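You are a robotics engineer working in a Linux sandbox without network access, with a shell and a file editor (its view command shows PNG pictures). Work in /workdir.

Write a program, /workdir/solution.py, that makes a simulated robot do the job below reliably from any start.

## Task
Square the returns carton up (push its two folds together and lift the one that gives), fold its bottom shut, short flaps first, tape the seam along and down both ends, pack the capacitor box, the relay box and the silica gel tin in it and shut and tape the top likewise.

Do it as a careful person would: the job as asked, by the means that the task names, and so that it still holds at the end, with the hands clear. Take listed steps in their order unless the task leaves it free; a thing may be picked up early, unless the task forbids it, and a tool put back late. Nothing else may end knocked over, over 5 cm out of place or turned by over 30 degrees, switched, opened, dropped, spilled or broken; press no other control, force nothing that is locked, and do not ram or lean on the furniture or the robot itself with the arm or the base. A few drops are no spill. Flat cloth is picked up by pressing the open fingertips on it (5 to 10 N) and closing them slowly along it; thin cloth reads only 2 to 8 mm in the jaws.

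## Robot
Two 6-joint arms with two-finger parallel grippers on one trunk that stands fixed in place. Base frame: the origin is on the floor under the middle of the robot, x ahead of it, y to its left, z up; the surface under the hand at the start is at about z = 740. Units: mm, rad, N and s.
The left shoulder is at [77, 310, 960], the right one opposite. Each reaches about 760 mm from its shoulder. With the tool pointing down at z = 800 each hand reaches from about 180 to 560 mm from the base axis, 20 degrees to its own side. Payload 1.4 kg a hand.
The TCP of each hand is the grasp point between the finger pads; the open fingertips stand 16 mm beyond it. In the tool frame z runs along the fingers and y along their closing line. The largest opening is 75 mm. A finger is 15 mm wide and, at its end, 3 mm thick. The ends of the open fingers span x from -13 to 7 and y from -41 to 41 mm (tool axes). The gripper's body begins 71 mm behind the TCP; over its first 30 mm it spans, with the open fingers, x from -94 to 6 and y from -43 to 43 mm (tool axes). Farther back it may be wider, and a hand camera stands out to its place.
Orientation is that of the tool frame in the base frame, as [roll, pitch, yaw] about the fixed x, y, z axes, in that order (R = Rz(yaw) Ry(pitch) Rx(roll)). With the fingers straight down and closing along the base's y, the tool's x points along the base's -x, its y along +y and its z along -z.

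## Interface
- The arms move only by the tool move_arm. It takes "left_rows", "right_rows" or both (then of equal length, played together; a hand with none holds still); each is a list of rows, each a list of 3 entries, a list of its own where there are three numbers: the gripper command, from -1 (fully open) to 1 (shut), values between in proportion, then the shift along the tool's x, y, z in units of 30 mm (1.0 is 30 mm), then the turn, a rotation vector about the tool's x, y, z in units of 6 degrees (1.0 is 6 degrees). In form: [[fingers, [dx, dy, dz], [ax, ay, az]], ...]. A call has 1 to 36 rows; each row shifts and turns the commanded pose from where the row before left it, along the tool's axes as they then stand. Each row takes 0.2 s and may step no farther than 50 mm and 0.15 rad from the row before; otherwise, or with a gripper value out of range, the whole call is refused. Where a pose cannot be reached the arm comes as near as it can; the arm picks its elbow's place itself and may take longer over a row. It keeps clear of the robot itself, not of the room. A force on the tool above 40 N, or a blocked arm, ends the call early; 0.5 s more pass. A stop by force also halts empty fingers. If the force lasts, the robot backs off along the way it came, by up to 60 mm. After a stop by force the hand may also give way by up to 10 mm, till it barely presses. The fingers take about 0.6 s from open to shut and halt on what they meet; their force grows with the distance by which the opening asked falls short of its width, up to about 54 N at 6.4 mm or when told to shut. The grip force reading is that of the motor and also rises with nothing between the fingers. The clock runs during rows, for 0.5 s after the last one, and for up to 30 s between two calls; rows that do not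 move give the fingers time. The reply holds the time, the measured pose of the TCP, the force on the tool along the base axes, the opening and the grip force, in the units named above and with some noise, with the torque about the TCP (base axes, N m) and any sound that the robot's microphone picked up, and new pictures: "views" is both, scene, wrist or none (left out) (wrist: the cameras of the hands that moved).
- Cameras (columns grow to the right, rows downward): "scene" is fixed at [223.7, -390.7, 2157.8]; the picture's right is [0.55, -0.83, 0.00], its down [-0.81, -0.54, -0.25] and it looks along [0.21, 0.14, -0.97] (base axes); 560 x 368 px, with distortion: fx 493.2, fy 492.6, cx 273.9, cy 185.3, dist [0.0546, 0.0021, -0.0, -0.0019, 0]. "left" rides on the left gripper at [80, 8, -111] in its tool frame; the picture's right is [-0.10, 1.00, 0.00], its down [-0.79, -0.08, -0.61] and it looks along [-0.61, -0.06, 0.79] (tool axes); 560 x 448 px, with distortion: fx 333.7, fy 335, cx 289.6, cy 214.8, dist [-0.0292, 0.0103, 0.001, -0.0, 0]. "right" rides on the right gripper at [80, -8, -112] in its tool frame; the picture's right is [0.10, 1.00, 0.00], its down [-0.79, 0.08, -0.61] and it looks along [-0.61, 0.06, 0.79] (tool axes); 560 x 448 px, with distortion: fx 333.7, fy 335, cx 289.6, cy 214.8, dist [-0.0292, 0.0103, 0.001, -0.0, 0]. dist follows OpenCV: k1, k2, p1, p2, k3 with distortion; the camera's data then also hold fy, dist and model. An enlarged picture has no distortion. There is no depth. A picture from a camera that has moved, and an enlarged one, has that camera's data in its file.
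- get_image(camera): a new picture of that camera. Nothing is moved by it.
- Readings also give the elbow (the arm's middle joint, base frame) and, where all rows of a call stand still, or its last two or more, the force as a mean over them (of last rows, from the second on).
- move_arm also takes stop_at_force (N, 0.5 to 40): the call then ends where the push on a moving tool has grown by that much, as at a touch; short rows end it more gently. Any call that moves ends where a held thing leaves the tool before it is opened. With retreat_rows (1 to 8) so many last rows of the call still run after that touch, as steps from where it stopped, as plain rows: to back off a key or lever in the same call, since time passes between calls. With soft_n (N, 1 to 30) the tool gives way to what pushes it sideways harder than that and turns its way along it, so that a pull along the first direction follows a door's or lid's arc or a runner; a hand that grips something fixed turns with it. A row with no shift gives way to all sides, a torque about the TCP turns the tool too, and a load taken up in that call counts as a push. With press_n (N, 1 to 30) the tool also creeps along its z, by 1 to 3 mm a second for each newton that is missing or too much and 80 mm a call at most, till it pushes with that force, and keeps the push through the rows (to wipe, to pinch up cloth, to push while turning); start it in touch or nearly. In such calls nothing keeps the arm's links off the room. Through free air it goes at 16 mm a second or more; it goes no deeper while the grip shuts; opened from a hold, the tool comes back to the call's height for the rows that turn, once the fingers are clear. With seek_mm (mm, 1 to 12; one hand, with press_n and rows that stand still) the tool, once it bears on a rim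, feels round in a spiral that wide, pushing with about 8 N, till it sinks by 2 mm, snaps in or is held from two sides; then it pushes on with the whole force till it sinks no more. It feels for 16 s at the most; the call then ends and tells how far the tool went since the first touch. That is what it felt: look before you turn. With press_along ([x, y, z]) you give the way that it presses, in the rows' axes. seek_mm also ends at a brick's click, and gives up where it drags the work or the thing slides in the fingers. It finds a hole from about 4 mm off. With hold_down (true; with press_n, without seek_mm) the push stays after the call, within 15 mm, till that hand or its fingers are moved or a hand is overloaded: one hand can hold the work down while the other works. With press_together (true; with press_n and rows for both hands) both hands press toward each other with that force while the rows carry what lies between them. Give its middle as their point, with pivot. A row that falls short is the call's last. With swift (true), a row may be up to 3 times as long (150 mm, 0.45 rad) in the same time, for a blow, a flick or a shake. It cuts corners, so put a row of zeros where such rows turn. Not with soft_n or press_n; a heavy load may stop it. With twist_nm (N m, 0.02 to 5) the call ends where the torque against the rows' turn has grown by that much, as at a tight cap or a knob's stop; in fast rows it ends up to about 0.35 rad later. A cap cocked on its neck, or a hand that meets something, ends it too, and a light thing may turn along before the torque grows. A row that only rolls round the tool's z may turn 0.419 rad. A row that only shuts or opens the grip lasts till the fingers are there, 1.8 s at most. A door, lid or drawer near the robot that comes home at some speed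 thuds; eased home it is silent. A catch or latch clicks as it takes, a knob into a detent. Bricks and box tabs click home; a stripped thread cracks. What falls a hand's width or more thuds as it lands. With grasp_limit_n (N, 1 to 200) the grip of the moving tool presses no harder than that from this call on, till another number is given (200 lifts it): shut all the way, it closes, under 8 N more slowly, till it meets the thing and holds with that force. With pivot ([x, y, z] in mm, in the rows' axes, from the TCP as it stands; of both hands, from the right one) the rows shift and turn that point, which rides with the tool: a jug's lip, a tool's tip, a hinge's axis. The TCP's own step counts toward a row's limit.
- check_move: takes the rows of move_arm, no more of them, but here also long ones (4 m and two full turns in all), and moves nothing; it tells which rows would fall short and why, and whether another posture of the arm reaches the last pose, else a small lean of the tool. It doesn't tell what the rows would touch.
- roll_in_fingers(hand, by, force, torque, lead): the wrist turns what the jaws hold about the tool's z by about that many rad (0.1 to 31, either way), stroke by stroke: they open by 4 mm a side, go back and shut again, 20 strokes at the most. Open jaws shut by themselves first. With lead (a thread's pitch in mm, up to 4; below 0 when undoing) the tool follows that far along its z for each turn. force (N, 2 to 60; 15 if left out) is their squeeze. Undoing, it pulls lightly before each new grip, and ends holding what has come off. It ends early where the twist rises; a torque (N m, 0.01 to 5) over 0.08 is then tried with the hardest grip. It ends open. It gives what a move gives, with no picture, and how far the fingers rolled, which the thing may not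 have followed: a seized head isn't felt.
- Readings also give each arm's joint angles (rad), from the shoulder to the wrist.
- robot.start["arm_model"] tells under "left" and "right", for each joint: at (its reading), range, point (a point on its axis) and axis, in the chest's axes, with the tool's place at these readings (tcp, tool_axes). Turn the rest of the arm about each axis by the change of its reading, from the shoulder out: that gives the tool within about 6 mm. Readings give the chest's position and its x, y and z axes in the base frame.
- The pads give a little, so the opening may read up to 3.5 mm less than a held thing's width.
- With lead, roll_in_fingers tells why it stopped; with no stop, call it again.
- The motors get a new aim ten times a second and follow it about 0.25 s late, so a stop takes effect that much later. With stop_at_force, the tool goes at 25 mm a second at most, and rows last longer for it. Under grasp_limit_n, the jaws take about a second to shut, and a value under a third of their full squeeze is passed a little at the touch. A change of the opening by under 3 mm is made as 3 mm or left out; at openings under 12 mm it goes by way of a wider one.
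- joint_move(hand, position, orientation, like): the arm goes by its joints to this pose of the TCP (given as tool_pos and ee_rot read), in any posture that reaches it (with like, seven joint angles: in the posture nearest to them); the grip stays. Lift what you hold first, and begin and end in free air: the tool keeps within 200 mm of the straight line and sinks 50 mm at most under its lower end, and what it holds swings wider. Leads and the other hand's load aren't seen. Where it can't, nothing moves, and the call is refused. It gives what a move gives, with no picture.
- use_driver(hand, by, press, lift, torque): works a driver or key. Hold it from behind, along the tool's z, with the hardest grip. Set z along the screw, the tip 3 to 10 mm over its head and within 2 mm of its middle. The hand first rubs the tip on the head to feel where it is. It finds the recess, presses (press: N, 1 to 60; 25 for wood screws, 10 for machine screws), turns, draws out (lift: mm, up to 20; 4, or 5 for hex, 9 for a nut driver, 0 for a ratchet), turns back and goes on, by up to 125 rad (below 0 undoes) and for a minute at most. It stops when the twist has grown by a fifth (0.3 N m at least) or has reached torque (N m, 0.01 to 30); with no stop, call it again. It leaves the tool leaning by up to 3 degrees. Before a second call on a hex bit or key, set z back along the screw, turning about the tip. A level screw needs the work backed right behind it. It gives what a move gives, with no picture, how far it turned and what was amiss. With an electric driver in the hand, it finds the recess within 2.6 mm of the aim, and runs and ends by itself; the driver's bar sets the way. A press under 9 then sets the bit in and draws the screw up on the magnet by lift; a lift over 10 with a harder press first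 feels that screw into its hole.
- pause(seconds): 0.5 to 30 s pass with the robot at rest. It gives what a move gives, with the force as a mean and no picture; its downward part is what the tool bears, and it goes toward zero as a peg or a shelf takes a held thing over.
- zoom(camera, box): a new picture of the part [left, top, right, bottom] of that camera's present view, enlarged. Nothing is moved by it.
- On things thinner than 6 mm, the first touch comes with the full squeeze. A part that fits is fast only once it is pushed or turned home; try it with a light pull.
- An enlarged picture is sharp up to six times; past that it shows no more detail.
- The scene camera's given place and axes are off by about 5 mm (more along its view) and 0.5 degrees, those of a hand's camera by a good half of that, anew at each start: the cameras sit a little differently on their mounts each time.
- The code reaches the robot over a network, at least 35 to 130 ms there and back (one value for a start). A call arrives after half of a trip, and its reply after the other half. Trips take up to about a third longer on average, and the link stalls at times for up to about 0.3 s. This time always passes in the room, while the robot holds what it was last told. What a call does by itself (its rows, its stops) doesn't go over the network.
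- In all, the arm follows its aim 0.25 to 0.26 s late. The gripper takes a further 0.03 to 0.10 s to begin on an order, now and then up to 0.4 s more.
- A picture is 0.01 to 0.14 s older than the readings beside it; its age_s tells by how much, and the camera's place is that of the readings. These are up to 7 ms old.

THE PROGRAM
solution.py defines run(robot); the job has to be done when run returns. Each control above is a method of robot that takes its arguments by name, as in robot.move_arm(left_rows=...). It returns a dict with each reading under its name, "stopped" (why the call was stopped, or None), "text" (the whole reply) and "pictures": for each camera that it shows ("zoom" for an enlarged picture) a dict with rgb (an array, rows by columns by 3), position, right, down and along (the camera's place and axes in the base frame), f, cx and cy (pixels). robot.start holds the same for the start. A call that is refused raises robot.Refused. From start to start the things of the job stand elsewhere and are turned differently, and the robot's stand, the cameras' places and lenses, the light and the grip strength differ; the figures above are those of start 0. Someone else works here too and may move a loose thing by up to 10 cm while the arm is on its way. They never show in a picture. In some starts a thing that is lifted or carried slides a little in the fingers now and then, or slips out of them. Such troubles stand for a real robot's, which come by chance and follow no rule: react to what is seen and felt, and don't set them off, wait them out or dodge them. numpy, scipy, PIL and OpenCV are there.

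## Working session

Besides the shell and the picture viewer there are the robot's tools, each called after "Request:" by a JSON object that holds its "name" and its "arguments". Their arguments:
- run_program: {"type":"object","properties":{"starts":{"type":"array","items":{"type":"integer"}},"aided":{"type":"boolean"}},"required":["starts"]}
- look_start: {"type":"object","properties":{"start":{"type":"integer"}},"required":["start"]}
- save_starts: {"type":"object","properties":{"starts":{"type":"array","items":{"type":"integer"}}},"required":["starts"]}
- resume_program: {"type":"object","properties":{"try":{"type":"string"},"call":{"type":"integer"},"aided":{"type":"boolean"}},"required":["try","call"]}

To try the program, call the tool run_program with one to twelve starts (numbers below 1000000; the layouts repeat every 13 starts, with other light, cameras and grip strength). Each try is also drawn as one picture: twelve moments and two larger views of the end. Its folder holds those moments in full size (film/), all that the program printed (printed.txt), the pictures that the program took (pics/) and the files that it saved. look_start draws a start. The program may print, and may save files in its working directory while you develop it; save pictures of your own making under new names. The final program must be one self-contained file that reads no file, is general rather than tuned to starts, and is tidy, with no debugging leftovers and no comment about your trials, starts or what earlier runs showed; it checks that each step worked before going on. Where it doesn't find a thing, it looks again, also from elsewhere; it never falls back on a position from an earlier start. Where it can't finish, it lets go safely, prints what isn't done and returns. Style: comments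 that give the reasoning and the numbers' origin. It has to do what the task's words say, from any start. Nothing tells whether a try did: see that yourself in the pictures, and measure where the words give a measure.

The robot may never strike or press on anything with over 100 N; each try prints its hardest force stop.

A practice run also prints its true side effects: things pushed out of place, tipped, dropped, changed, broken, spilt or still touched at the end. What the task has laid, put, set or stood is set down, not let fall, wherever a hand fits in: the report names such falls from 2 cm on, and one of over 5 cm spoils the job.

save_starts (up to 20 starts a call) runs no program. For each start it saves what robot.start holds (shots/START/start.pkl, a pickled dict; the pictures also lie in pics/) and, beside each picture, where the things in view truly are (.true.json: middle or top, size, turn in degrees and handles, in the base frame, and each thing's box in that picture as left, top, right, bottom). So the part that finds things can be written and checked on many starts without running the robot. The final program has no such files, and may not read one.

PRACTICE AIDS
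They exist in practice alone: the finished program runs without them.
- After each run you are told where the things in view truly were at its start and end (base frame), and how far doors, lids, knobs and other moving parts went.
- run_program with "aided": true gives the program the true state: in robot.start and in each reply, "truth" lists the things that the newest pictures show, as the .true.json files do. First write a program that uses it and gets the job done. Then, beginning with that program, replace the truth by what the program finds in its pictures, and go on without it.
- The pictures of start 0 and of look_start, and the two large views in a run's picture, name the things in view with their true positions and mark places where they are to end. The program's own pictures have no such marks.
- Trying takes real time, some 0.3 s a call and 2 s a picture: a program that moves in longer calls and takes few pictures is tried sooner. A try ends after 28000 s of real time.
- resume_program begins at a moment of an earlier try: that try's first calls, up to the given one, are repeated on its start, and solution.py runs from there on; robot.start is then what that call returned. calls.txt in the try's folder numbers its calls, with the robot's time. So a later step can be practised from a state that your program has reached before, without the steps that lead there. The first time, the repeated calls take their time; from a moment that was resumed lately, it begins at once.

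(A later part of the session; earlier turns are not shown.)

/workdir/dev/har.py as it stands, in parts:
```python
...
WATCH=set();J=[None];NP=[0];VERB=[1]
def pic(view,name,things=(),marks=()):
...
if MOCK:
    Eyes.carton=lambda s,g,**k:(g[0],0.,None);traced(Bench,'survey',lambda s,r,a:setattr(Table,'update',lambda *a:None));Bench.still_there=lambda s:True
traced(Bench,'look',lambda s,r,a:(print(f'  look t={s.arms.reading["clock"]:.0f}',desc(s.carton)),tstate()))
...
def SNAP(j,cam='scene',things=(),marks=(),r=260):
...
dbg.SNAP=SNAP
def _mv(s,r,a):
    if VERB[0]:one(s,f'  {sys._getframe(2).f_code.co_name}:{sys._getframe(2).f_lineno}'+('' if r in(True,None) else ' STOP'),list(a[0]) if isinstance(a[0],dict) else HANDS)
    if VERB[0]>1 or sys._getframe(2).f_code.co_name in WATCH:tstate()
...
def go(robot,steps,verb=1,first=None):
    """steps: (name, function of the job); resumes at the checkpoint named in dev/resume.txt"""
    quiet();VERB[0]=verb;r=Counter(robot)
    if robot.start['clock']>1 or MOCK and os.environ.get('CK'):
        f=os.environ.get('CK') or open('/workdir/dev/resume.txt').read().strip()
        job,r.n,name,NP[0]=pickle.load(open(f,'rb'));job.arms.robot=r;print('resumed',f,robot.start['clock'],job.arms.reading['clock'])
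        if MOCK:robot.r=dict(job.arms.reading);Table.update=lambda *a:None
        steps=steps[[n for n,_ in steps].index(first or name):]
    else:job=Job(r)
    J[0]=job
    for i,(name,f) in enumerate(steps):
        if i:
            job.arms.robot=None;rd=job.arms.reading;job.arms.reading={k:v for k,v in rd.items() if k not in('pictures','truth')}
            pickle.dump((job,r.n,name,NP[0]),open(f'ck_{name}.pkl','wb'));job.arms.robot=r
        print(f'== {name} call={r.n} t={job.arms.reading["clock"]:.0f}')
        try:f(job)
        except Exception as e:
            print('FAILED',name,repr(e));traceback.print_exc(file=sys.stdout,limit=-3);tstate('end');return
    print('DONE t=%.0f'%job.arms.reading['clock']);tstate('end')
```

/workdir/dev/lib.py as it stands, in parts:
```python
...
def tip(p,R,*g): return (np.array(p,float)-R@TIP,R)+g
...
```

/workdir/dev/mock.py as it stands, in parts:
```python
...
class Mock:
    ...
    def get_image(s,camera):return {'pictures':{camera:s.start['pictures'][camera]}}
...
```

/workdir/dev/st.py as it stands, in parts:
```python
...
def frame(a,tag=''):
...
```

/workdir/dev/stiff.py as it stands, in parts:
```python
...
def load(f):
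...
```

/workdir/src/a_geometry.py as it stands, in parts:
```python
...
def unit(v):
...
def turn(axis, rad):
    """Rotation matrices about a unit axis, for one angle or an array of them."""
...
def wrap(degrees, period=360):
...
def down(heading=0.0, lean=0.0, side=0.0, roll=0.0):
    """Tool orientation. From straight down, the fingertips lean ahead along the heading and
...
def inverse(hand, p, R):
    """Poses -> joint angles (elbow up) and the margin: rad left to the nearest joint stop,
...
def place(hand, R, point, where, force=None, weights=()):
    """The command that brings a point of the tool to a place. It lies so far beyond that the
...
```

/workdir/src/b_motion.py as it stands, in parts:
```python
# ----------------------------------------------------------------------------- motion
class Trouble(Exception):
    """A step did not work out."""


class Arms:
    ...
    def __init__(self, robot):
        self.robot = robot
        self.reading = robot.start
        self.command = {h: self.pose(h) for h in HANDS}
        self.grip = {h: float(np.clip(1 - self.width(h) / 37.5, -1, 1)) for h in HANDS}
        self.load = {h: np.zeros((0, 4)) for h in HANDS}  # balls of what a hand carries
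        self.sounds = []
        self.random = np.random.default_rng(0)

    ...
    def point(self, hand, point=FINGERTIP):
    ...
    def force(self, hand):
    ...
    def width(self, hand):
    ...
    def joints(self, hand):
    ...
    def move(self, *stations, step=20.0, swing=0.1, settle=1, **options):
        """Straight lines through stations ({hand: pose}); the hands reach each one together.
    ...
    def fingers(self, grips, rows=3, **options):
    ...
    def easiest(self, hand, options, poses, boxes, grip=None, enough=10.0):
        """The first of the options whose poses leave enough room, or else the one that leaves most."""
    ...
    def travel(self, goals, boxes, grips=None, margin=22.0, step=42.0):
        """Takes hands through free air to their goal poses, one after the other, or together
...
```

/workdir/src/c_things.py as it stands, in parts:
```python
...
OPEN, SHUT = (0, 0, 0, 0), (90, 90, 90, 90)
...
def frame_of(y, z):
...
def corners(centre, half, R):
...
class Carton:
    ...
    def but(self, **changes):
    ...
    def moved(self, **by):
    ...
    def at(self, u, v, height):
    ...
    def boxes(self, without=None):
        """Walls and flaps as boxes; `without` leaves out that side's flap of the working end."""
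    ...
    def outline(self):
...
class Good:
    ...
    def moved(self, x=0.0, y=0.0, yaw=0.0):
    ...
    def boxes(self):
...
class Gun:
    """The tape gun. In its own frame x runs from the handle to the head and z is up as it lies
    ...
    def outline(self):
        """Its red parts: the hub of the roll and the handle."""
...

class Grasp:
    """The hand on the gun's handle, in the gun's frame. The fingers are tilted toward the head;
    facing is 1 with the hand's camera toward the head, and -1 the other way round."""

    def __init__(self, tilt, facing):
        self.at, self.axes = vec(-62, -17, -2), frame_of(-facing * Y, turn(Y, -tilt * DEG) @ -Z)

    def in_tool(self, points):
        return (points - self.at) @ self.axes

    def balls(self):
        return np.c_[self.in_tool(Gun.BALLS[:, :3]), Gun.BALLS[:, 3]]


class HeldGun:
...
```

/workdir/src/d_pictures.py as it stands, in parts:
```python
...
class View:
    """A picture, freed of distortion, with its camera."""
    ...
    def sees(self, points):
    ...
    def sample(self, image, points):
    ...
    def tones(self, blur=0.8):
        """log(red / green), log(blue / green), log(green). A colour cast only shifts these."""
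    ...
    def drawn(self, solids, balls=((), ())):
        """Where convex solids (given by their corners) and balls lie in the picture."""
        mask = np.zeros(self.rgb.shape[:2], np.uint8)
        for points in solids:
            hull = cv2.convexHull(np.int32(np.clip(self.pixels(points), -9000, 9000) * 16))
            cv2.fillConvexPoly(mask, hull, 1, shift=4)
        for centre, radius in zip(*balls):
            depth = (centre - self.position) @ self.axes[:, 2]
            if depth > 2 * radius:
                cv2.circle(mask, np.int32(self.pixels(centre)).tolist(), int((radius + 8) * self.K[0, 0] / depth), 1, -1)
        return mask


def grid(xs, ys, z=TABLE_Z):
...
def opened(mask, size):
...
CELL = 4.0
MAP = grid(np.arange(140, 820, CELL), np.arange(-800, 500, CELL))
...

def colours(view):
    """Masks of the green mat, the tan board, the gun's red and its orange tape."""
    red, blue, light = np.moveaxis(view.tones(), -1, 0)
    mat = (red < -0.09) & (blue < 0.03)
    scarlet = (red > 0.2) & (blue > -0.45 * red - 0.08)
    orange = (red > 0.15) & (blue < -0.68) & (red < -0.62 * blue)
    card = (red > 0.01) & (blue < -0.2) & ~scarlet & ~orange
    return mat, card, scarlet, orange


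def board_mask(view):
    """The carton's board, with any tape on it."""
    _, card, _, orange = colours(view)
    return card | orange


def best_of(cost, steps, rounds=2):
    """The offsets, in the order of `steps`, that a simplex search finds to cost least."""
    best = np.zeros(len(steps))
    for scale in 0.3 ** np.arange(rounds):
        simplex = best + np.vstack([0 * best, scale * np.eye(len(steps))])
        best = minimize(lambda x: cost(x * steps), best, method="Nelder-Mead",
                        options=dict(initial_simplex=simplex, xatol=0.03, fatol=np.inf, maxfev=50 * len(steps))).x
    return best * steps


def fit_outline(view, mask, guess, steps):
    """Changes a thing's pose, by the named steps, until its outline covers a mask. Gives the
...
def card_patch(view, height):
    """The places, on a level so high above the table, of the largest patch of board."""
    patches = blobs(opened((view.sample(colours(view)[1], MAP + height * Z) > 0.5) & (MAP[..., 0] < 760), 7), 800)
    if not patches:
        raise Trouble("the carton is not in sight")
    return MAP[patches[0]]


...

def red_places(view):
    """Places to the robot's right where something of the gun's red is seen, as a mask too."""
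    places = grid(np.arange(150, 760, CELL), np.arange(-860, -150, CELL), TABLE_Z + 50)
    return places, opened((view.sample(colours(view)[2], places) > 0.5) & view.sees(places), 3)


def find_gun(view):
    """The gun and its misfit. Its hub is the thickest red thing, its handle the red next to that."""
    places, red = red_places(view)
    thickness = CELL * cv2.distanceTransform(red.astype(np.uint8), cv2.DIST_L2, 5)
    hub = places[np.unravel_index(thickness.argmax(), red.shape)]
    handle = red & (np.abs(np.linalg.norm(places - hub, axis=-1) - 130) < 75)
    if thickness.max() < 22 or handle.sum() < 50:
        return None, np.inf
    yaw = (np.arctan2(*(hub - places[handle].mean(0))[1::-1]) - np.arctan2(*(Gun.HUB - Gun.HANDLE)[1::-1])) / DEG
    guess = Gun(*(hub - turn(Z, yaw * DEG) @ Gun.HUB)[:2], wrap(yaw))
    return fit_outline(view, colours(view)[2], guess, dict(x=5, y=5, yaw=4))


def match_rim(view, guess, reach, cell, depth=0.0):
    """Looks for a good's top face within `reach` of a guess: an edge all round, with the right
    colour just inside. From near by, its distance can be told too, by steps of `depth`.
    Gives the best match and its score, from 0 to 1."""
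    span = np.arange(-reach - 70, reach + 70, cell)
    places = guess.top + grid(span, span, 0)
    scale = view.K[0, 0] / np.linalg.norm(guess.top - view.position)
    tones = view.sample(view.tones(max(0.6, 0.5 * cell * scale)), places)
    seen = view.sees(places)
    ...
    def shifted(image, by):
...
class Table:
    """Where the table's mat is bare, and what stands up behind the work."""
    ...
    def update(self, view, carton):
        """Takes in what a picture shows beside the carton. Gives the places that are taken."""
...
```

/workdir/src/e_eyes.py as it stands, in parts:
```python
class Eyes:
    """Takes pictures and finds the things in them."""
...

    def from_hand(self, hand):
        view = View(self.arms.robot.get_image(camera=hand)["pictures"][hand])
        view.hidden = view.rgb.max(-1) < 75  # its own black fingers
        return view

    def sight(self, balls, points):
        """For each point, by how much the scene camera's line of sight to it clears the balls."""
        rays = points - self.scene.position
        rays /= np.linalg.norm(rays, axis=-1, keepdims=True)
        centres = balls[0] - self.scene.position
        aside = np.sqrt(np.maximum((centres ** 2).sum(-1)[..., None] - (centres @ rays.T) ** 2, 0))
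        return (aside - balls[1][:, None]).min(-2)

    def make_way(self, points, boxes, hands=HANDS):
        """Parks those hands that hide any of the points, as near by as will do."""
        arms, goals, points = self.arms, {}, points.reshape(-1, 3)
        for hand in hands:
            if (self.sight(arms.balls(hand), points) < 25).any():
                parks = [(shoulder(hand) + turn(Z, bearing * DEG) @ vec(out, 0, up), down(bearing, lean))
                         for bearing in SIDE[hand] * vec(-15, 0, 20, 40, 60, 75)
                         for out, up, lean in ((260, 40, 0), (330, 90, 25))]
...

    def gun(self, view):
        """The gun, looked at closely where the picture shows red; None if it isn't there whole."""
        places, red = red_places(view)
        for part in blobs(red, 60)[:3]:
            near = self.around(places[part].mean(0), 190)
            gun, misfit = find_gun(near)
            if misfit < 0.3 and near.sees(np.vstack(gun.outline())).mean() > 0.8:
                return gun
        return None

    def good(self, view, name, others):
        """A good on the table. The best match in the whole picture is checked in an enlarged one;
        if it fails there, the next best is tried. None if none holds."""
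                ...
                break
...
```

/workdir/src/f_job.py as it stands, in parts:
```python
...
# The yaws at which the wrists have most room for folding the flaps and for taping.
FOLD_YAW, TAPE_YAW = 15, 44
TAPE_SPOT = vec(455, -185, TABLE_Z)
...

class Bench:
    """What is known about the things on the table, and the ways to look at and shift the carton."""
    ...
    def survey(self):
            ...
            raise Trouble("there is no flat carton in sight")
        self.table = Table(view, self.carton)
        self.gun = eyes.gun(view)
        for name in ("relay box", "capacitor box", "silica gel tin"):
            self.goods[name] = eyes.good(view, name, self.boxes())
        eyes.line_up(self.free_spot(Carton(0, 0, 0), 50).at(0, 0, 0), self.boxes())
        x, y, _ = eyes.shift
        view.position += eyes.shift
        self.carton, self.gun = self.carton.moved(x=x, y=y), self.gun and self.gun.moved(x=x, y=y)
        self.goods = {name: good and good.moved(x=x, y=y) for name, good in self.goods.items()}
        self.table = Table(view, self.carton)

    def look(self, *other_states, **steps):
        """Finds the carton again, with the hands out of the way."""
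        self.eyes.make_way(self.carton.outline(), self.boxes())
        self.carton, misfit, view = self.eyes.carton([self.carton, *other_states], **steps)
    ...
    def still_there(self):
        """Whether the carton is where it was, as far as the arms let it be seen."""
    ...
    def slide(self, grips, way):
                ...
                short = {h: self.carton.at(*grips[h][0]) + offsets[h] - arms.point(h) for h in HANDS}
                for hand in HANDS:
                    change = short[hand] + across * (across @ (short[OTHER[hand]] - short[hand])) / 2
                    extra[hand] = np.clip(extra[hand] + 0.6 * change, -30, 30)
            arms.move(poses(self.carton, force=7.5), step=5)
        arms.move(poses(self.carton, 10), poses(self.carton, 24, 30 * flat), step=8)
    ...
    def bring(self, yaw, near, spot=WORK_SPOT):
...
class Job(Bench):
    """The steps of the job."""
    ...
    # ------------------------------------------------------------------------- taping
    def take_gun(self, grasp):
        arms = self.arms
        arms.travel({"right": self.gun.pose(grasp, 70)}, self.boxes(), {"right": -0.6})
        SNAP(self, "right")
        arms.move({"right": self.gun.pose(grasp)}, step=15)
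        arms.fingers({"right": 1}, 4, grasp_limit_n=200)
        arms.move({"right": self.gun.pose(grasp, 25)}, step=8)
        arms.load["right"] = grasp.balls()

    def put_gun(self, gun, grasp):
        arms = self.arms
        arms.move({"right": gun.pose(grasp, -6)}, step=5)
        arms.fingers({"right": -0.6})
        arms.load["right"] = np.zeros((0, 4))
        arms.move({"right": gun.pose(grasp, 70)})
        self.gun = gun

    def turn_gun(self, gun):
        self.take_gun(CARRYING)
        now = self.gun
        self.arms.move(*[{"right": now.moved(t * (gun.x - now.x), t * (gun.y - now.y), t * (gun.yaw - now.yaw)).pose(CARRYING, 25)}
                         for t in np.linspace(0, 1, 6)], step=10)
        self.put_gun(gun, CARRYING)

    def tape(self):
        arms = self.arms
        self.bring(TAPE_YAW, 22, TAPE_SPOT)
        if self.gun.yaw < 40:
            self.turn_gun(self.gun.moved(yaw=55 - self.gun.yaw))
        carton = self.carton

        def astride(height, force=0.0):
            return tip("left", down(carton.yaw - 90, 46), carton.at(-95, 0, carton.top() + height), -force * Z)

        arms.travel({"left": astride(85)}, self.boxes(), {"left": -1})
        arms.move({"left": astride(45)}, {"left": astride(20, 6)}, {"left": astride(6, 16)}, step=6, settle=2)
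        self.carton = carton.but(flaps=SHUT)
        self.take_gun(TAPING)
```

```bash
cd /workdir; python3 - <<'E'
import re
def sub(f,a,b):
    s=open(f).read();assert s.count(a)==1,(f,a,s.count(a));open(f,'w').write(s.replace(a,b))
def cut(f,a,b,new):
    s=open(f).read();i=s.index(a);j=s.index(b,i) if b else len(s);open(f,'w').write(s[:i]+new+s[j:])
cut('src/c_things.py','class Grasp:',None,'''class Grasp:
    """The hand on the gun's handle, in the gun's frame. The fingers are tilted toward the head,
    and to the side; facing is 1 with the hand's camera toward the head, and -1 the other way round."""

    def __init__(self, tilt, facing, side=0.0):
        self.at = vec(-62, -17, -2)
        self.axes = turn(X, -side * DEG) @ frame_of(-facing * Y, turn(Y, -tilt * DEG) @ -Z)

    def in_tool(self, points):
        return (points - self.at) @ self.axes

    def balls(self):
        return np.c_[self.in_tool(Gun.BALLS[:, :3]), Gun.BALLS[:, 3]]
''')
f='src/d_pictures.py'
cut(f,'def colours(view):','def best_of','''def colours(view):
    """Masks of the tan board and of the orange tape."""
    red, blue, _ = np.moveaxis(view.tones(), -1, 0)
    scarlet = (red > 0.2) & (blue > -0.45 * red - 0.08)
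    orange = (red > 0.15) & (blue < -0.68) & (red < -0.62 * blue)
    return (red > 0.01) & (blue < -0.2) & ~scarlet & ~orange, orange


def board_mask(view):
    """The carton's board, with any tape on it."""
    return np.logical_or(*colours(view))


def red_mask(view):
    """The gun's red in a hand's picture, where strong light bleaches it to a pale pink."""
    red, blue, light = np.moveaxis(view.tones(), -1, 0)
    return (red > np.interp(light, (5.0, 5.4), (0.22, 0.05))) & (blue > -0.45 * red - 0.06)


''')
sub(f,'colours(view)[1], MAP + height','board_mask(view), MAP + height')
cut(f,'def red_places','def match_rim','''def find_gun(view):
    """The gun, or None. Its hub is the thickest red thing, its handle the red next to that."""
    places = grid(np.arange(150, 760, CELL), np.arange(-860, -250, CELL), TABLE_Z + 50)
    red = opened((view.sample(red_mask(view), places) > 0.5) & view.sees(places), 3)
    red = cv2.morphologyEx(red.astype(np.uint8), cv2.MORPH_CLOSE, np.ones((3, 3))) > 0
    thickness = CELL * cv2.distanceTransform(red.astype(np.uint8), cv2.DIST_L2, 5)
    hub = places[np.unravel_index(thickness.argmax(), red.shape)]
    handle = red & (np.abs(np.linalg.norm(places - hub, axis=-1) - 130) < 75)
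    if thickness.max() < 22 or handle.sum() < 50:
        return None
    yaw = (np.arctan2(*(hub - places[handle].mean(0))[1::-1]) - np.arctan2(*(Gun.HUB - Gun.HANDLE)[1::-1])) / DEG
    guess = Gun(*(hub - turn(Z, yaw * DEG) @ Gun.HUB)[:2], wrap(yaw))
    gun, misfit = fit_outline(view, red_mask(view), guess, dict(x=5, y=5, yaw=4))
    return gun if misfit < 0.4 else None


''')
sub(f,"int((radius + 8) * self.K[0, 0] / depth)","int(radius * self.K[0, 0] / depth)")
f='src/e_eyes.py'
sub(f,'''        for hand in HANDS:
            view.hidden |= view.drawn([], self.arms.balls(hand, inverse(hand, *self.arms.pose(hand))[0])) > 0
        return view
''','''        return self.without_arms(view, 8)

    def without_arms(self, view, margin):
        for hand in HANDS:
            centres, radii = self.arms.balls(hand, inverse(hand, *self.arms.pose(hand))[0])
            view.hidden |= view.drawn([], (centres, radii + margin)) > 0
        return view
''')
cut(f,'    def from_hand','    def sight','''    def from_hand(self, hand):
        view = View(self.arms.robot.get_image(camera=hand)["pictures"][hand])
        view.hidden[320:] = True  # the gripper's rail
        return self.without_arms(view, 3)

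    def peer(self, hand, target, normal, boxes, distance=150):
        """A hand's picture of a place on a surface, taken as squarely as the arm allows.
        The place comes to lie in the clear part of the picture, just beyond the fingertips."""
        arms, aim = self.arms, vec(-0.3 * distance, 0, distance)
        R = np.array([down(heading, lean, side) for heading in range(-120, 121, 15)
                      for lean in (-15, 0, 15, 30, 45) for side in (0, -20, 20)])
        p = target - R @ aim
        facing = -(R @ unit(aim - vec(80, 0, -111))) @ normal
        room = arms.room(hand, p, R, boxes, -1, arms.balls(OTHER[hand]))
        effort = np.abs(inverse(hand, p, R)[0] - arms.joints(hand)).max(-1)
        best = np.argmax(np.minimum(3 * room, 60) + 40 * facing - 3 * effort)
        arms.travel({hand: (p[best], R[best])}, boxes, {hand: -1})
        return self.from_hand(hand)

''')
cut(f,'    def gun(self, view):','    def good(','''    def off_seam(self, carton, roller):
        """How far to the side of the seam the gun's roller is, by the band of tape that runs
        round it. The carton is found in the same picture, so the camera's own error drops out."""
        view = self.view(np.vstack([*carton.outline(), corners(roller, vec(60, 60, 0), np.eye(3))]))
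        carton = fit_outline(view, board_mask(view), carton, dict(x=4, y=4, yaw=2))[0]
        middle = roller - carton.v * ((roller - carton.middle) @ carton.v)
        places = middle + grid(np.arange(-9.0, 4), np.arange(-65.0, 66), 0) @ carton.frame.T
        band = np.convolve(view.sample(colours(view)[1], places).mean(0) - 0.3, np.ones(48), "same")
        DEBUG(view, roller, middle + (band.argmax() - 65.5) * carton.v)
        return band.argmax() - 65.5 if band.max() > 15 else (roller - middle) @ carton.v

''')
f='src/f_job.py'
cut(f,'FOLD_YAW, TAPE_YAW','class Bench','''FOLD_YAW, TAPE_YAW = 15, 39
TAPE_SPOT = vec(450, -175, TABLE_Z)
# The wrist can only hold the gun upright if it has taken it with the camera toward the head,
# and for that the gun has to lie like this.
GUN_READY, TAPING = Gun(430, -530, 50), Grasp(15, 1)


''')
sub(f,"        self.gun = eyes.gun(view)\n","")
sub(f,"self.carton, self.gun = self.carton.moved(x=x, y=y), self.gun and self.gun.moved(x=x, y=y)","self.carton = self.carton.moved(x=x, y=y)")
sub(f,'''        self.table = Table(view, self.carton)

    def look(''','''        self.table = Table(view, self.carton)
        self.find_gun()

    def find_gun(self):
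        """The scene camera may not take in the gun's corner of the table, so the right hand looks."""
        spots = [vec(x, y, TABLE_Z) for x, y in ((500, -600), (480, -480), (430, -700), (590, -560), (370, -570))]
        for spot in [self.gun.centre] * bool(self.gun) + spots:
            gun = find_gun(self.eyes.peer("right", spot, Z, self.boxes(), 190))
            if gun:
                self.gun = gun
                return
        raise Trouble("the tape gun is not to be found")

    def look(''')
cut(f,'    def take_gun(',None,'''    def take_gun(self, grasp):
        arms = self.arms
        arms.travel({"right": self.gun.pose(grasp, 70)}, self.boxes(), {"right": -0.6})
        view = self.eyes.from_hand("right")
        gun, misfit = fit_outline(view, red_mask(view), self.gun, dict(x=4, y=4, yaw=2))
        if misfit > 0.45 or np.linalg.norm(gun.centre - self.gun.centre) > 45:
            raise Trouble("the tape gun is not where it was")
        self.gun = gun
        if arms.move({"right": gun.pose(grasp, 50)}, {"right": gun.pose(grasp)}, step=15):
            arms.fingers({"right": 1}, 4, grasp_limit_n=200)
            arms.load["right"] = grasp.balls()
            arms.move({"right": gun.pose(grasp, 28)}, step=8)
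        self.mind_gun()

    def mind_gun(self):
        if not 17 < self.arms.width("right") < 27:  # its handle is 21 mm thick
            raise Trouble("the tape gun is not in the hand")

    def put_gun(self, gun, grasp):
        arms = self.arms
        arms.move({"right": gun.pose(grasp, -5)}, step=5)
        arms.fingers({"right": -0.6})
        arms.load["right"], self.gun = NOTHING, gun
        arms.move({"right": gun.pose(grasp, 70)})

    def carry_gun(self, goal):
        """Moves the gun, lying on its side and just clear of the table."""
        arms = self.arms
        grasps = [Grasp(tilt, -1, side) for side in (0, 10, 20) for tilt in (20, 32, 45)]
        grasp = arms.easiest("right", grasps, lambda grasp: [gun.pose(grasp, up) for gun in (self.gun, goal) for up in (0, 70)],
                             self.table.tall + self.carton.boxes(), -0.6, 15)
        self.take_gun(grasp)
        gun = self.gun
        way = [gun.moved(t * (goal.x - gun.x), t * (goal.y - gun.y), t * wrap(goal.yaw - gun.yaw)) for t in np.linspace(0, 1, 6)]
        arms.move(*[{"right": gun.pose(grasp, 28)} for gun in way], step=15)
        self.mind_gun()
        self.put_gun(goal, grasp)
        return gun

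    def tape(self):
        arms = self.arms
        self.bring(TAPE_YAW, 25, TAPE_SPOT)
        if self.gun.yaw < 35:
            self.gun_home = self.carry_gun(GUN_READY)
        carton = self.carton

        def astride(height, force=0.0):
            return tip("left", down(carton.yaw - 90, 44), carton.at(-35, 0, carton.top() + height), -force * Z)

        arms.travel({"left": astride(85)}, self.boxes(), {"left": -1})
        if not self.still_there():
            raise Trouble("the carton has been moved")
        arms.move({"left": astride(45)}, {"left": astride(20, 6)}, {"left": astride(4, 18)}, step=6, settle=2)
        self.carton = carton.but(flaps=SHUT)
        self.take_gun(TAPING)

    def roll_tape(self):
        """Draws the roller up the right end, along the seam and down the left end."""
        arms, carton = self.arms, self.carton
        roller, top = TAPING.in_tool(Gun.ROLLER), carton.at(0, 0, carton.top())
        weights = (TAPING.in_tool(vec(15, -8, 0)), 4), (vec(-44, 0, -70), 4)  # the gun and the hand
        error = vec(0, 0, 0)  # where the roller is read to be, less where it is
        trim = vec(0, 0, 0)  # what the command needs beyond that

        def pose(u, height, swing, force=0 * X):
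            R = carton.frame @ turn(Y, -swing * DEG) @ np.c_[-Z, X, -Y] @ TAPING.axes
            return place("right", R, roller, top + carton.frame @ (vec(u, 0, height) + error + trim), carton.frame @ force, weights)

        def where():
            return (arms.point("right", roller) - top) @ carton.frame - error

        def go(*stations, step=8):
            arms.move(*[{"right": pose(*station)} for station in stations], step=step, settle=2)
            self.mind_gun()
            print("      ", np.round(stations[-1][:3]), "at", where().round(), "F", (arms.force("right") @ carton.frame - hanging).round(), "trim", trim.round(), "err", error.round(), arms.sounds.count("rip"))

        def roll(normal, newtons, *stations, pull=2.5):
            # The roller gives by some 2.5 mm a newton in any direction.
            for u, height, swing in stations:
                go((u, height, swing, -newtons * normal + pull * np.cross(normal, Y)))
                short = vec(u, 0, height) - where()
                push = (arms.force("right") @ carton.frame - hanging) @ normal
                trim[:] = np.clip(trim + 0.6 * (short - normal * (normal @ short)) + 1.0 * (push - newtons) * normal, -25, 25)

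        hanging = 0 * X
        arms.sounds = []
        arms.travel({"right": pose(172, -62, -8)}, self.table.tall + carton.boxes())
        go((172, -66, -8))
        hanging = -4.5 * Z
        error[1] = where()[1] - self.eyes.off_seam(carton, arms.point("right", roller))
        trim += vec(172, 0, -66) - where()
        free = trim.copy()
        go((150, -66, -8), (136, -66, -8, -5 * X))
        error[0] = np.clip(where()[0] - 136, -12, 12)
        roll(X, 6, (136, -66, -8), (136, -66, -8), pull=0)
        SNAP(self)
        roll(X, 6, *[(136, height, -8) for height in (-55, -44, -33, -22, -11, 0)])
        trim[::2] = free[::2]
        go((136, 16, -4, -3 * X), (122, 24, 0), (114, 12, 2, -7 * Z))
        error[2] = np.clip(where()[2] - 12, -12, 12)
        roll(Z, 8, (114, 12, 2), pull=0)
        roll(Z, 8, *[(u, 12, 8) for u in (95, 70, 45, 25)])
        SNAP(self)

        def beside(height, force=0.0):
            return tip("left", down(carton.yaw - 90, 38, -30), carton.at(-80, 66, carton.top() + height), -force * Z)

        arms.move({"left": arms.shifted("left", 55 * Z)}, step=10)
        arms.fingers({"left": 1})
        arms.move({"left": beside(45)}, {"left": beside(10, 5)}, {"left": beside(0, 14)}, step=10, settle=2)
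        roll(Z, 8, *[(u, 12, np.interp(u, (-112, 0), (52, 12))) for u in (0, -25, -50, -72, -94, -112)])
        SNAP(self)
        for u in range(-128, -171, -10):
            go((u, 12, 52, -7 * Z - 2.5 * X))
            if where()[2] < 2:
                break
        trim[::2] = free[::2]
        go((-150, -8, 52), (-136, -10, 52, 5 * X))
        error[0] += np.clip(where()[0] + 136, -12, 12)
        roll(-X, 6, (-136, -10, 52), pull=0)
        roll(-X, 6, *[(-136, height, 52) for height in (-22, -34, -46, -58, -68)])
        SNAP(self)
        trim[:] = free
        go((-170, -60, 45), (-215, -30, 32), (-205, 50, 22), step=12)
        arms.move({"left": beside(60)}, step=10)
        arms.travel({"right": self.gun.pose(TAPING, 28)}, self.table.tall + carton.boxes())
        self.mind_gun()
        self.put_gun(self.gun, TAPING)
''')
sub('src/b_motion.py',"self.load = {h: np.zeros((0, 4)) for h in HANDS}  # balls of what a hand carries","self.load = dict.fromkeys(HANDS, NOTHING)  # balls of what a hand carries")
sub('src/b_motion.py','class Trouble(Exception):','NOTHING = np.zeros((0, 4))\n\n\nclass Trouble(Exception):')
E
cat > solution.py <<'E'
import sys; sys.path.insert(0,'/workdir/dev')
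from har import *
def rep(j): pass
def check(self):
    self.look();c=self.carton;SNAP(self)
    for hand,s in (('right',1),('left',-1)):
        v=self.eyes.peer(hand,c.at(124*s,0,c.top()-35),s*c.u,self.boxes());print(pic(v,hand,marks=[c.at(124*s,0,c.top()-h) for h in(0,50,100)]))
def run(robot):
    WATCH.update(['tape','put_gun','go'])
    go(robot,[('tape',Job.tape),('roll',Job.roll_tape),('check',check),('flip',rep)])
E
sed -i 's/^def _mv(s,r,a):/def _mv(s,r,a):\n    if sys._getframe(2).f_code.co_name=="go":return tstate() if "go" in WATCH else None/' dev/har.py
export OMP_NUM_THREADS=1 OPENBLAS_NUM_THREADS=1; python3 - <<'E'
s=open('/workdir/dev/har.py').read()
s=s.replace("Bench.still_there=lambda s:True","Bench.still_there=lambda s:True;Eyes.off_seam=lambda *a:0;Job.mind_gun=lambda s:0;Bench.find_gun=lambda s:setattr(s,'gun',s.gun or Gun(496,-468,-12));_f2=fit2;dbg.fit_outline=lambda v,m,g,st:(g,0.) if isinstance(g,Gun) else _f2(v,m,g,st)")
open('/workdir/dev/har.py','w').write(s)
E
CK=/workdir/runs/060_start6/ck_tape.pkl W=21 python3 dev/mock.py 6; tail -50 /tmp/mock/out.txt | cut -c1-150; python3 dev/ck.py 60 6 tape
```

```text
WARN hits right -5 ball 40 row 6 of 7   after   carry_gun:477 t=46
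WARN hits right -5 ball 40 row 0 of 1   after   put_gun:463 t=467 
WARN hits right -5 ball 40 row 6 of 7   after   roll_tape:567 t=56
WARN hits right -5 ball 40 row 0 of 1   after   put_gun:463 t=569 
mock end == flip call=198 t=584
  take_gun:451 t=485 | r [ 406 -587  750] e=[ 2  0 -1] F=[ 1 -1  0] w=60.0
  take_gun:452 t=487 | r [ 406 -587  750] e=[ 2  0 -1] F=[ 1 -1  0] w=21.0
  take_gun:454 t=488 | r [ 406 -587  778] e=[ 2  0 -1] F=[ 1 -1  0] w=21.0
== roll call=153 t=488
       [172 -66  -8] at [175.   9. -52.] F [ 1. -0. -0.] trim [0. 0. 0.] err [0. 0. 0.] 0
       [136 -66  -8] at [ 75.   3. -55.] F [ 1. -0.  4.] trim [ -3.   0. -14.] err [0. 9. 0.] 0
       [136 -66  -8] at [ 64.  -0. -52.] F [ 1. -0.  4.] trim [ -3.   0. -14.] err [-12.   9.   0.] 0
       [136 -66  -8] at [ 59.  -0. -61.] F [ 1. -0.  4.] trim [ -8.   0. -23.] err [-12.   9.   0.] 0
       [136 -55  -8] at [ 51.   1. -46.] F [ 1. -0.  4.] trim [-12.   0. -25.] err [-12.   9.   0.] 0
       [136 -44  -8] at [ 46.   0. -35.] F [ 1. -0.  4.] trim [-17.  -0. -25.] err [-12.   9.   0.] 0
       [136 -33  -8] at [ 42.  -0. -25.] F [ 1. -0.  4.] trim [-22.  -0. -25.] err [-12.   9.   0.] 0
       [136 -22  -8] at [ 38.  -0. -14.] F [ 1. -0.  4.] trim [-25.  -0. -25.] err [-12.   9.   0.] 0
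       [136 -11  -8] at [38. -0. -2.] F [ 1. -0.  4.] trim [-25.   0. -25.] err [-12.   9.   0.] 0
       [136   0  -8] at [38. -0.  9.] F [ 1. -0.  4.] trim [-25.   0. -25.] err [-12.   9.   0.] 0
       [114  12   2] at [119.   1.  -0.] F [ 1. -0.  4.] trim [ -3.   0. -14.] err [-12.   9.   0.] 0
       [114  12   2] at [119.  -0.  -2.] F [ 1. -0.  4.] trim [ -3.   0. -14.] err [-12.   9. -12.] 0
       [95 12  8] at [60. -2. -8.] F [ 1. -0.  4.] trim [ -6.   0. -18.] err [-12.   9. -12.] 0
       [70 12  8] at [ 56.  -1. -12.] F [ 1. -0.  4.] trim [ 15.   1. -22.] err [-12.   9. -12.] 0
       [45 12  8] at [ 40.  -1. -15.] F [ 1. -0.  4.] trim [ 23.   2. -25.] err [-12.   9. -12.] 0
       [25 12  8] at [ 21.  -1. -16.] F [ 1. -0.  4.] trim [ 25.   2. -25.] err [-12.   9. -12.] 0
  roll_tape:550 t=522 | l [ 411 -132  954] e=[-1 -5  1] F=[-1  0 -1]
  roll_tape:551 t=523 | l [ 411 -132  954] e=[-1 -5  1] F=[-1  0 -1] w=21.0
  roll_tape:552 t=527 | l [453 -57 902] e=[-1 -5  1] F=[-1  0 -1] w=21.0
       [ 0. 12. 12.] at [ -6.  -0. -17.] F [ 1. -0.  4.] trim [ 25.   3. -25.] err [-12.   9. -12.] 0
       [-25.  12.  21.] at [-36.   2. -21.] F [ 1. -0.  4.] trim [ 25.   3. -25.] err [-12.   9. -12.] 0
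       [-50.  12.  30.] at [-64.   5. -25.] F [ 1. -0.  4.] trim [ 25.   2. -25.] err [-12.   9. -12.] 0
       [-72.  12.  38.] at [-89.   7. -28.] F [ 1. -0.  4.] trim [ 25.  -1. -25.] err [-12.   9. -12.] 0
       [-94.  12.  46.] at [-113.    7.  -32.] F [ 1. -0.  4.] trim [ 25.  -5. -25.] err [-12.   9. -12.] 0
       [-112.   12.   52.] at [-132.    5.  -36.] F [ 1. -0.  4.] trim [ 25.  -9. -25.] err [-12.   9. -12.] 0
       [-128   12   52] at [-145.    2.  -32.] F [ 1. -0.  4.] trim [ 25. -12. -25.] err [-12.   9. -12.] 0
       [-136  -10   52] at [-99. -33.  11.] F [ 1. -0.  4.] trim [ -3. -12. -14.] err [-12.   9. -12.] 0
       [-136  -10   52] at [-93. -38.  15.] F [ 1. -0.  4.] trim [ -3. -12. -14.] err [  0.   9. -12.] 0
       [-136  -22   52] at [-94. -12. -19.] F [ 1. -0.  4.] trim [  4.  10. -25.] err [  0.   9. -12.] 0
       [-136  -34   52] at [-87.  -4. -31.] F [ 1. -0.  4.] trim [ 12.  17. -25.] err [  0.   9. -12.] 0
       [-136  -46   52] at [-80.  -2. -43.] F [ 1. -0.  4.] trim [ 19.  20. -25.] err [  0.   9. -12.] 0
       [-136  -58   52] at [-74.  -0. -55.] F [ 1. -0.  4.] trim [ 25.  21. -25.] err [  0.   9. -12.] 0
       [-136  -68   52] at [-74.  -0. -65.] F [ 1. -0.  4.] trim [ 25.  21. -25.] err [  0.   9. -12.] 0
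       [-205   50   22] at [-207.   10.   52.] F [ 1. -0.  4.] trim [ -3.   0. -14.] err [  0.   9. -12.] 0
  roll_tape:567 t=560 | l [450 -76 990] e=[-1 -5  1] F=[-1  0 -1] w=21.0
WARN hits right -5 ball 40 row 6 of 7
  put_gun:463 t=569 | r [ 406 -587  745] e=[ 2  0 -1] F=[ 1 -1  0] w=21.0
WARN hits right -5 ball 40 row 0 of 1
  put_gun:464 t=570 | r [ 406 -587  745] e=[ 2  0 -1] F=[ 1 -1  0] w=60.0
  put_gun:466 t=572 | r [ 406 -587  820] e=[ 2  0 -1] F=[ 1 -1  0] w=60.0
== check call=193 t=572
  look t=574 C(450,-175,y39,p90,s88)
v029_right
v030_left
== flip call=198 t=584
DONE t=584
call 127 clock 436.3 ['127 450.6 s check_move\n']
```

```bash
cd /workdir; python3 - <<'E'
def sub(f,a,b):
    s=open(f).read();assert s.count(a)==1,(f,a,s.count(a));open(f,'w').write(s.replace(a,b))
f='src/f_job.py'
sub(f,'''                push = (arms.force("right") @ carton.frame - hanging) @ normal
                trim[:] = np.clip(trim + 0.6 * (short - normal * (normal @ short)) + 1.0 * (push - newtons) * normal, -25, 25)
''','''                trim[:] = np.clip(trim + vec(0.5, 0.8, 0.5) * (short - normal * (normal @ short)), -30, 30)
''')
sub(f,"*stations, pull=2.5):\n            # The roller gives by some 2.5 mm a newton in any direction.","*stations, pull=1.5):")
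sub(f,"-7 * Z - 2.5 * X","-7 * Z - 1.5 * X")
sub(f,"gun.pose(grasp, -5)","gun.pose(grasp, -3)")
E
cat > /tmp/sub.py <<'E'
def sub(f,a,b):
    f='/workdir/src/'+f if '/' not in f else f
    s=open(f).read();assert s.count(a)==1,(f,a,s.count(a));open(f,'w').write(s.replace(a,b))
def cut(f,a,b,new):
    f='/workdir/src/'+f if '/' not in f else f
    s=open(f).read();i=s.index(a);j=s.index(b,i) if b else len(s);open(f,'w').write(s[:i]+new+s[j:])
E
cp /tmp/sub.py dev/sub.py
```

```text
(no output)
```

Request:
{"name": "resume_program", "arguments": {"try": "060_start6", "call": 127, "aided": true}}

```text
start 6: the program ran to its end; ended at 643 s after 130 calls; force stops 0; side effects: none; picture: runs/062_start6/film.png
truly, at the start (base frame, mm): returns carton middle [491.0, -7.0, 742.0], turned -85.0 degrees; capacitor box middle [599.0, 328.0, 769.0], turned -21.0 degrees; returns carton inside top [446.0, -11.0, 828.0], turned -85.0 degrees; relay box middle [494.0, 263.0, 766.0], turned -79.0 degrees; silica gel tin middle [611.0, 190.0, 769.0], turned -178.0 degrees; returns carton front bottom flap middle [397.0, -15.0, 742.0], turned to 0.0 degrees (shut 90.0, open 0.0); returns carton left bottom flap middle [398.0, 21.0, 749.0], turned to 0.0 degrees (shut 90.0, open 0.0); returns carton back bottom flap middle [412.0, -184.0, 752.0], turned to 0.0 degrees (shut 90.0, open 0.0); returns carton left wall middle [488.0, 28.0, 749.0], turned to 2.0 degrees (shut 90.0, open 0.0); returns carton back wall middle [505.0, -176.0, 752.0], turned to 178.0 degrees (shut 90.0, open 0.0); returns carton left top flap middle [578.0, 36.0, 749.0], turned to 0.0 degrees (shut 90.0, open 0.0); returns carton front top flap middle [584.0, 1.0, 742.0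], turned to 0.0 degrees (shut 90.0, open 0.0); returns board middle [492.0, 263.0, 744.0], turned -79.0 degrees; returns carton back top flap middle [599.0, -168.0, 752.0], turned to 0.0 degrees (shut 90.0, open 0.0)
truly, at the end (base frame, mm): returns carton middle [251.0, 74.0, 872.0], turned -89.0 degrees; capacitor box middle [610.0, 332.0, 769.0], turned -28.0 degrees; returns carton inside top [336.0, 76.0, 919.0], turned -89.0 degrees; relay box middle [498.0, 280.0, 766.0], turned -86.0 degrees; silica gel tin middle [608.0, 192.0, 768.0], turned 180.0 degrees; returns carton right wall middle [340.0, -49.0, 874.0], turned to 87.8 degrees (shut 90.0, open 0.0); returns carton left wall middle [335.0, 194.0, 874.0], turned to 87.8 degrees (shut 90.0, open 0.0); returns carton right bottom flap middle [339.0, -6.0, 922.0], turned to 88.9 degrees (shut 90.0, open 0.0); returns carton left bottom flap middle [333.0, 151.0, 922.0], turned to 88.9 degrees (shut 90.0, open 0.0); returns carton right top flap middle [342.0, -50.0, 784.0], turned to -0.5 degrees (shut 90.0, open 0.0); returns carton left top flap middle [337.0, 192.0, 784.0], turned to 3.1 degrees (shut 90.0, open 0.0); returns carton front bottom flap middle [283.0, 74.0, 949.0], turned to 53.2 degrees (shut 90.0, open 0.0); returns carton back bottom flap middle [388.0, 70.0, 952.0], turned to 52.6 degrees (shut 90.0, open 0.0); returns carton back wall middle [424.0, 71.0, 877.0], turned to 92.2 degrees (shut 90.0, open 0.0); returns carton front top flap middle [253.0, 74.0, 778.0], turned to -0.3 degrees (shut 90.0, open 0.0); returns board middle [497.0, 280.0, 744.0], turned -86.0 degrees
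truly, parts that move: returns carton front bottom flap turns from 90 (shut) to 0 (open) degrees: 0 at the start, 0 to 90.3 on the way, 53.2 at the end; returns carton left bottom flap turns from 90 (shut) to 0 (open) degrees: 0 at the start, 0 to 90 on the way, 88.9 at the end; returns carton back bottom flap turns from 90 (shut) to 0 (open) degrees: 0 at the start, 0 to 90.3 on the way, 52.6 at the end; returns carton left wall turns from 90 (shut) to 0 (open) degrees: 2 at the start, 2 to 89 on the way, 87.8 at the end; returns carton back wall turns from 90 (shut) to 0 (open) degrees: 178 at the start, 91 to 178 on the way, 92.2 at the end; returns carton left top flap turns from 90 (shut) to 0 (open) degrees: 0 at the start, 0 to 7.9 on the way, 3.1 at the end; returns carton front top flap turns from 90 (shut) to 0 (open) degrees: 0 at the start, -0.3 to 0.7 on the way, -0.3 at the end; returns carton back top flap turns from 90 (shut) to 0 (open) degrees: 0 at the start, -2.4 to 2.5 on the way, -1.4 at the end
```

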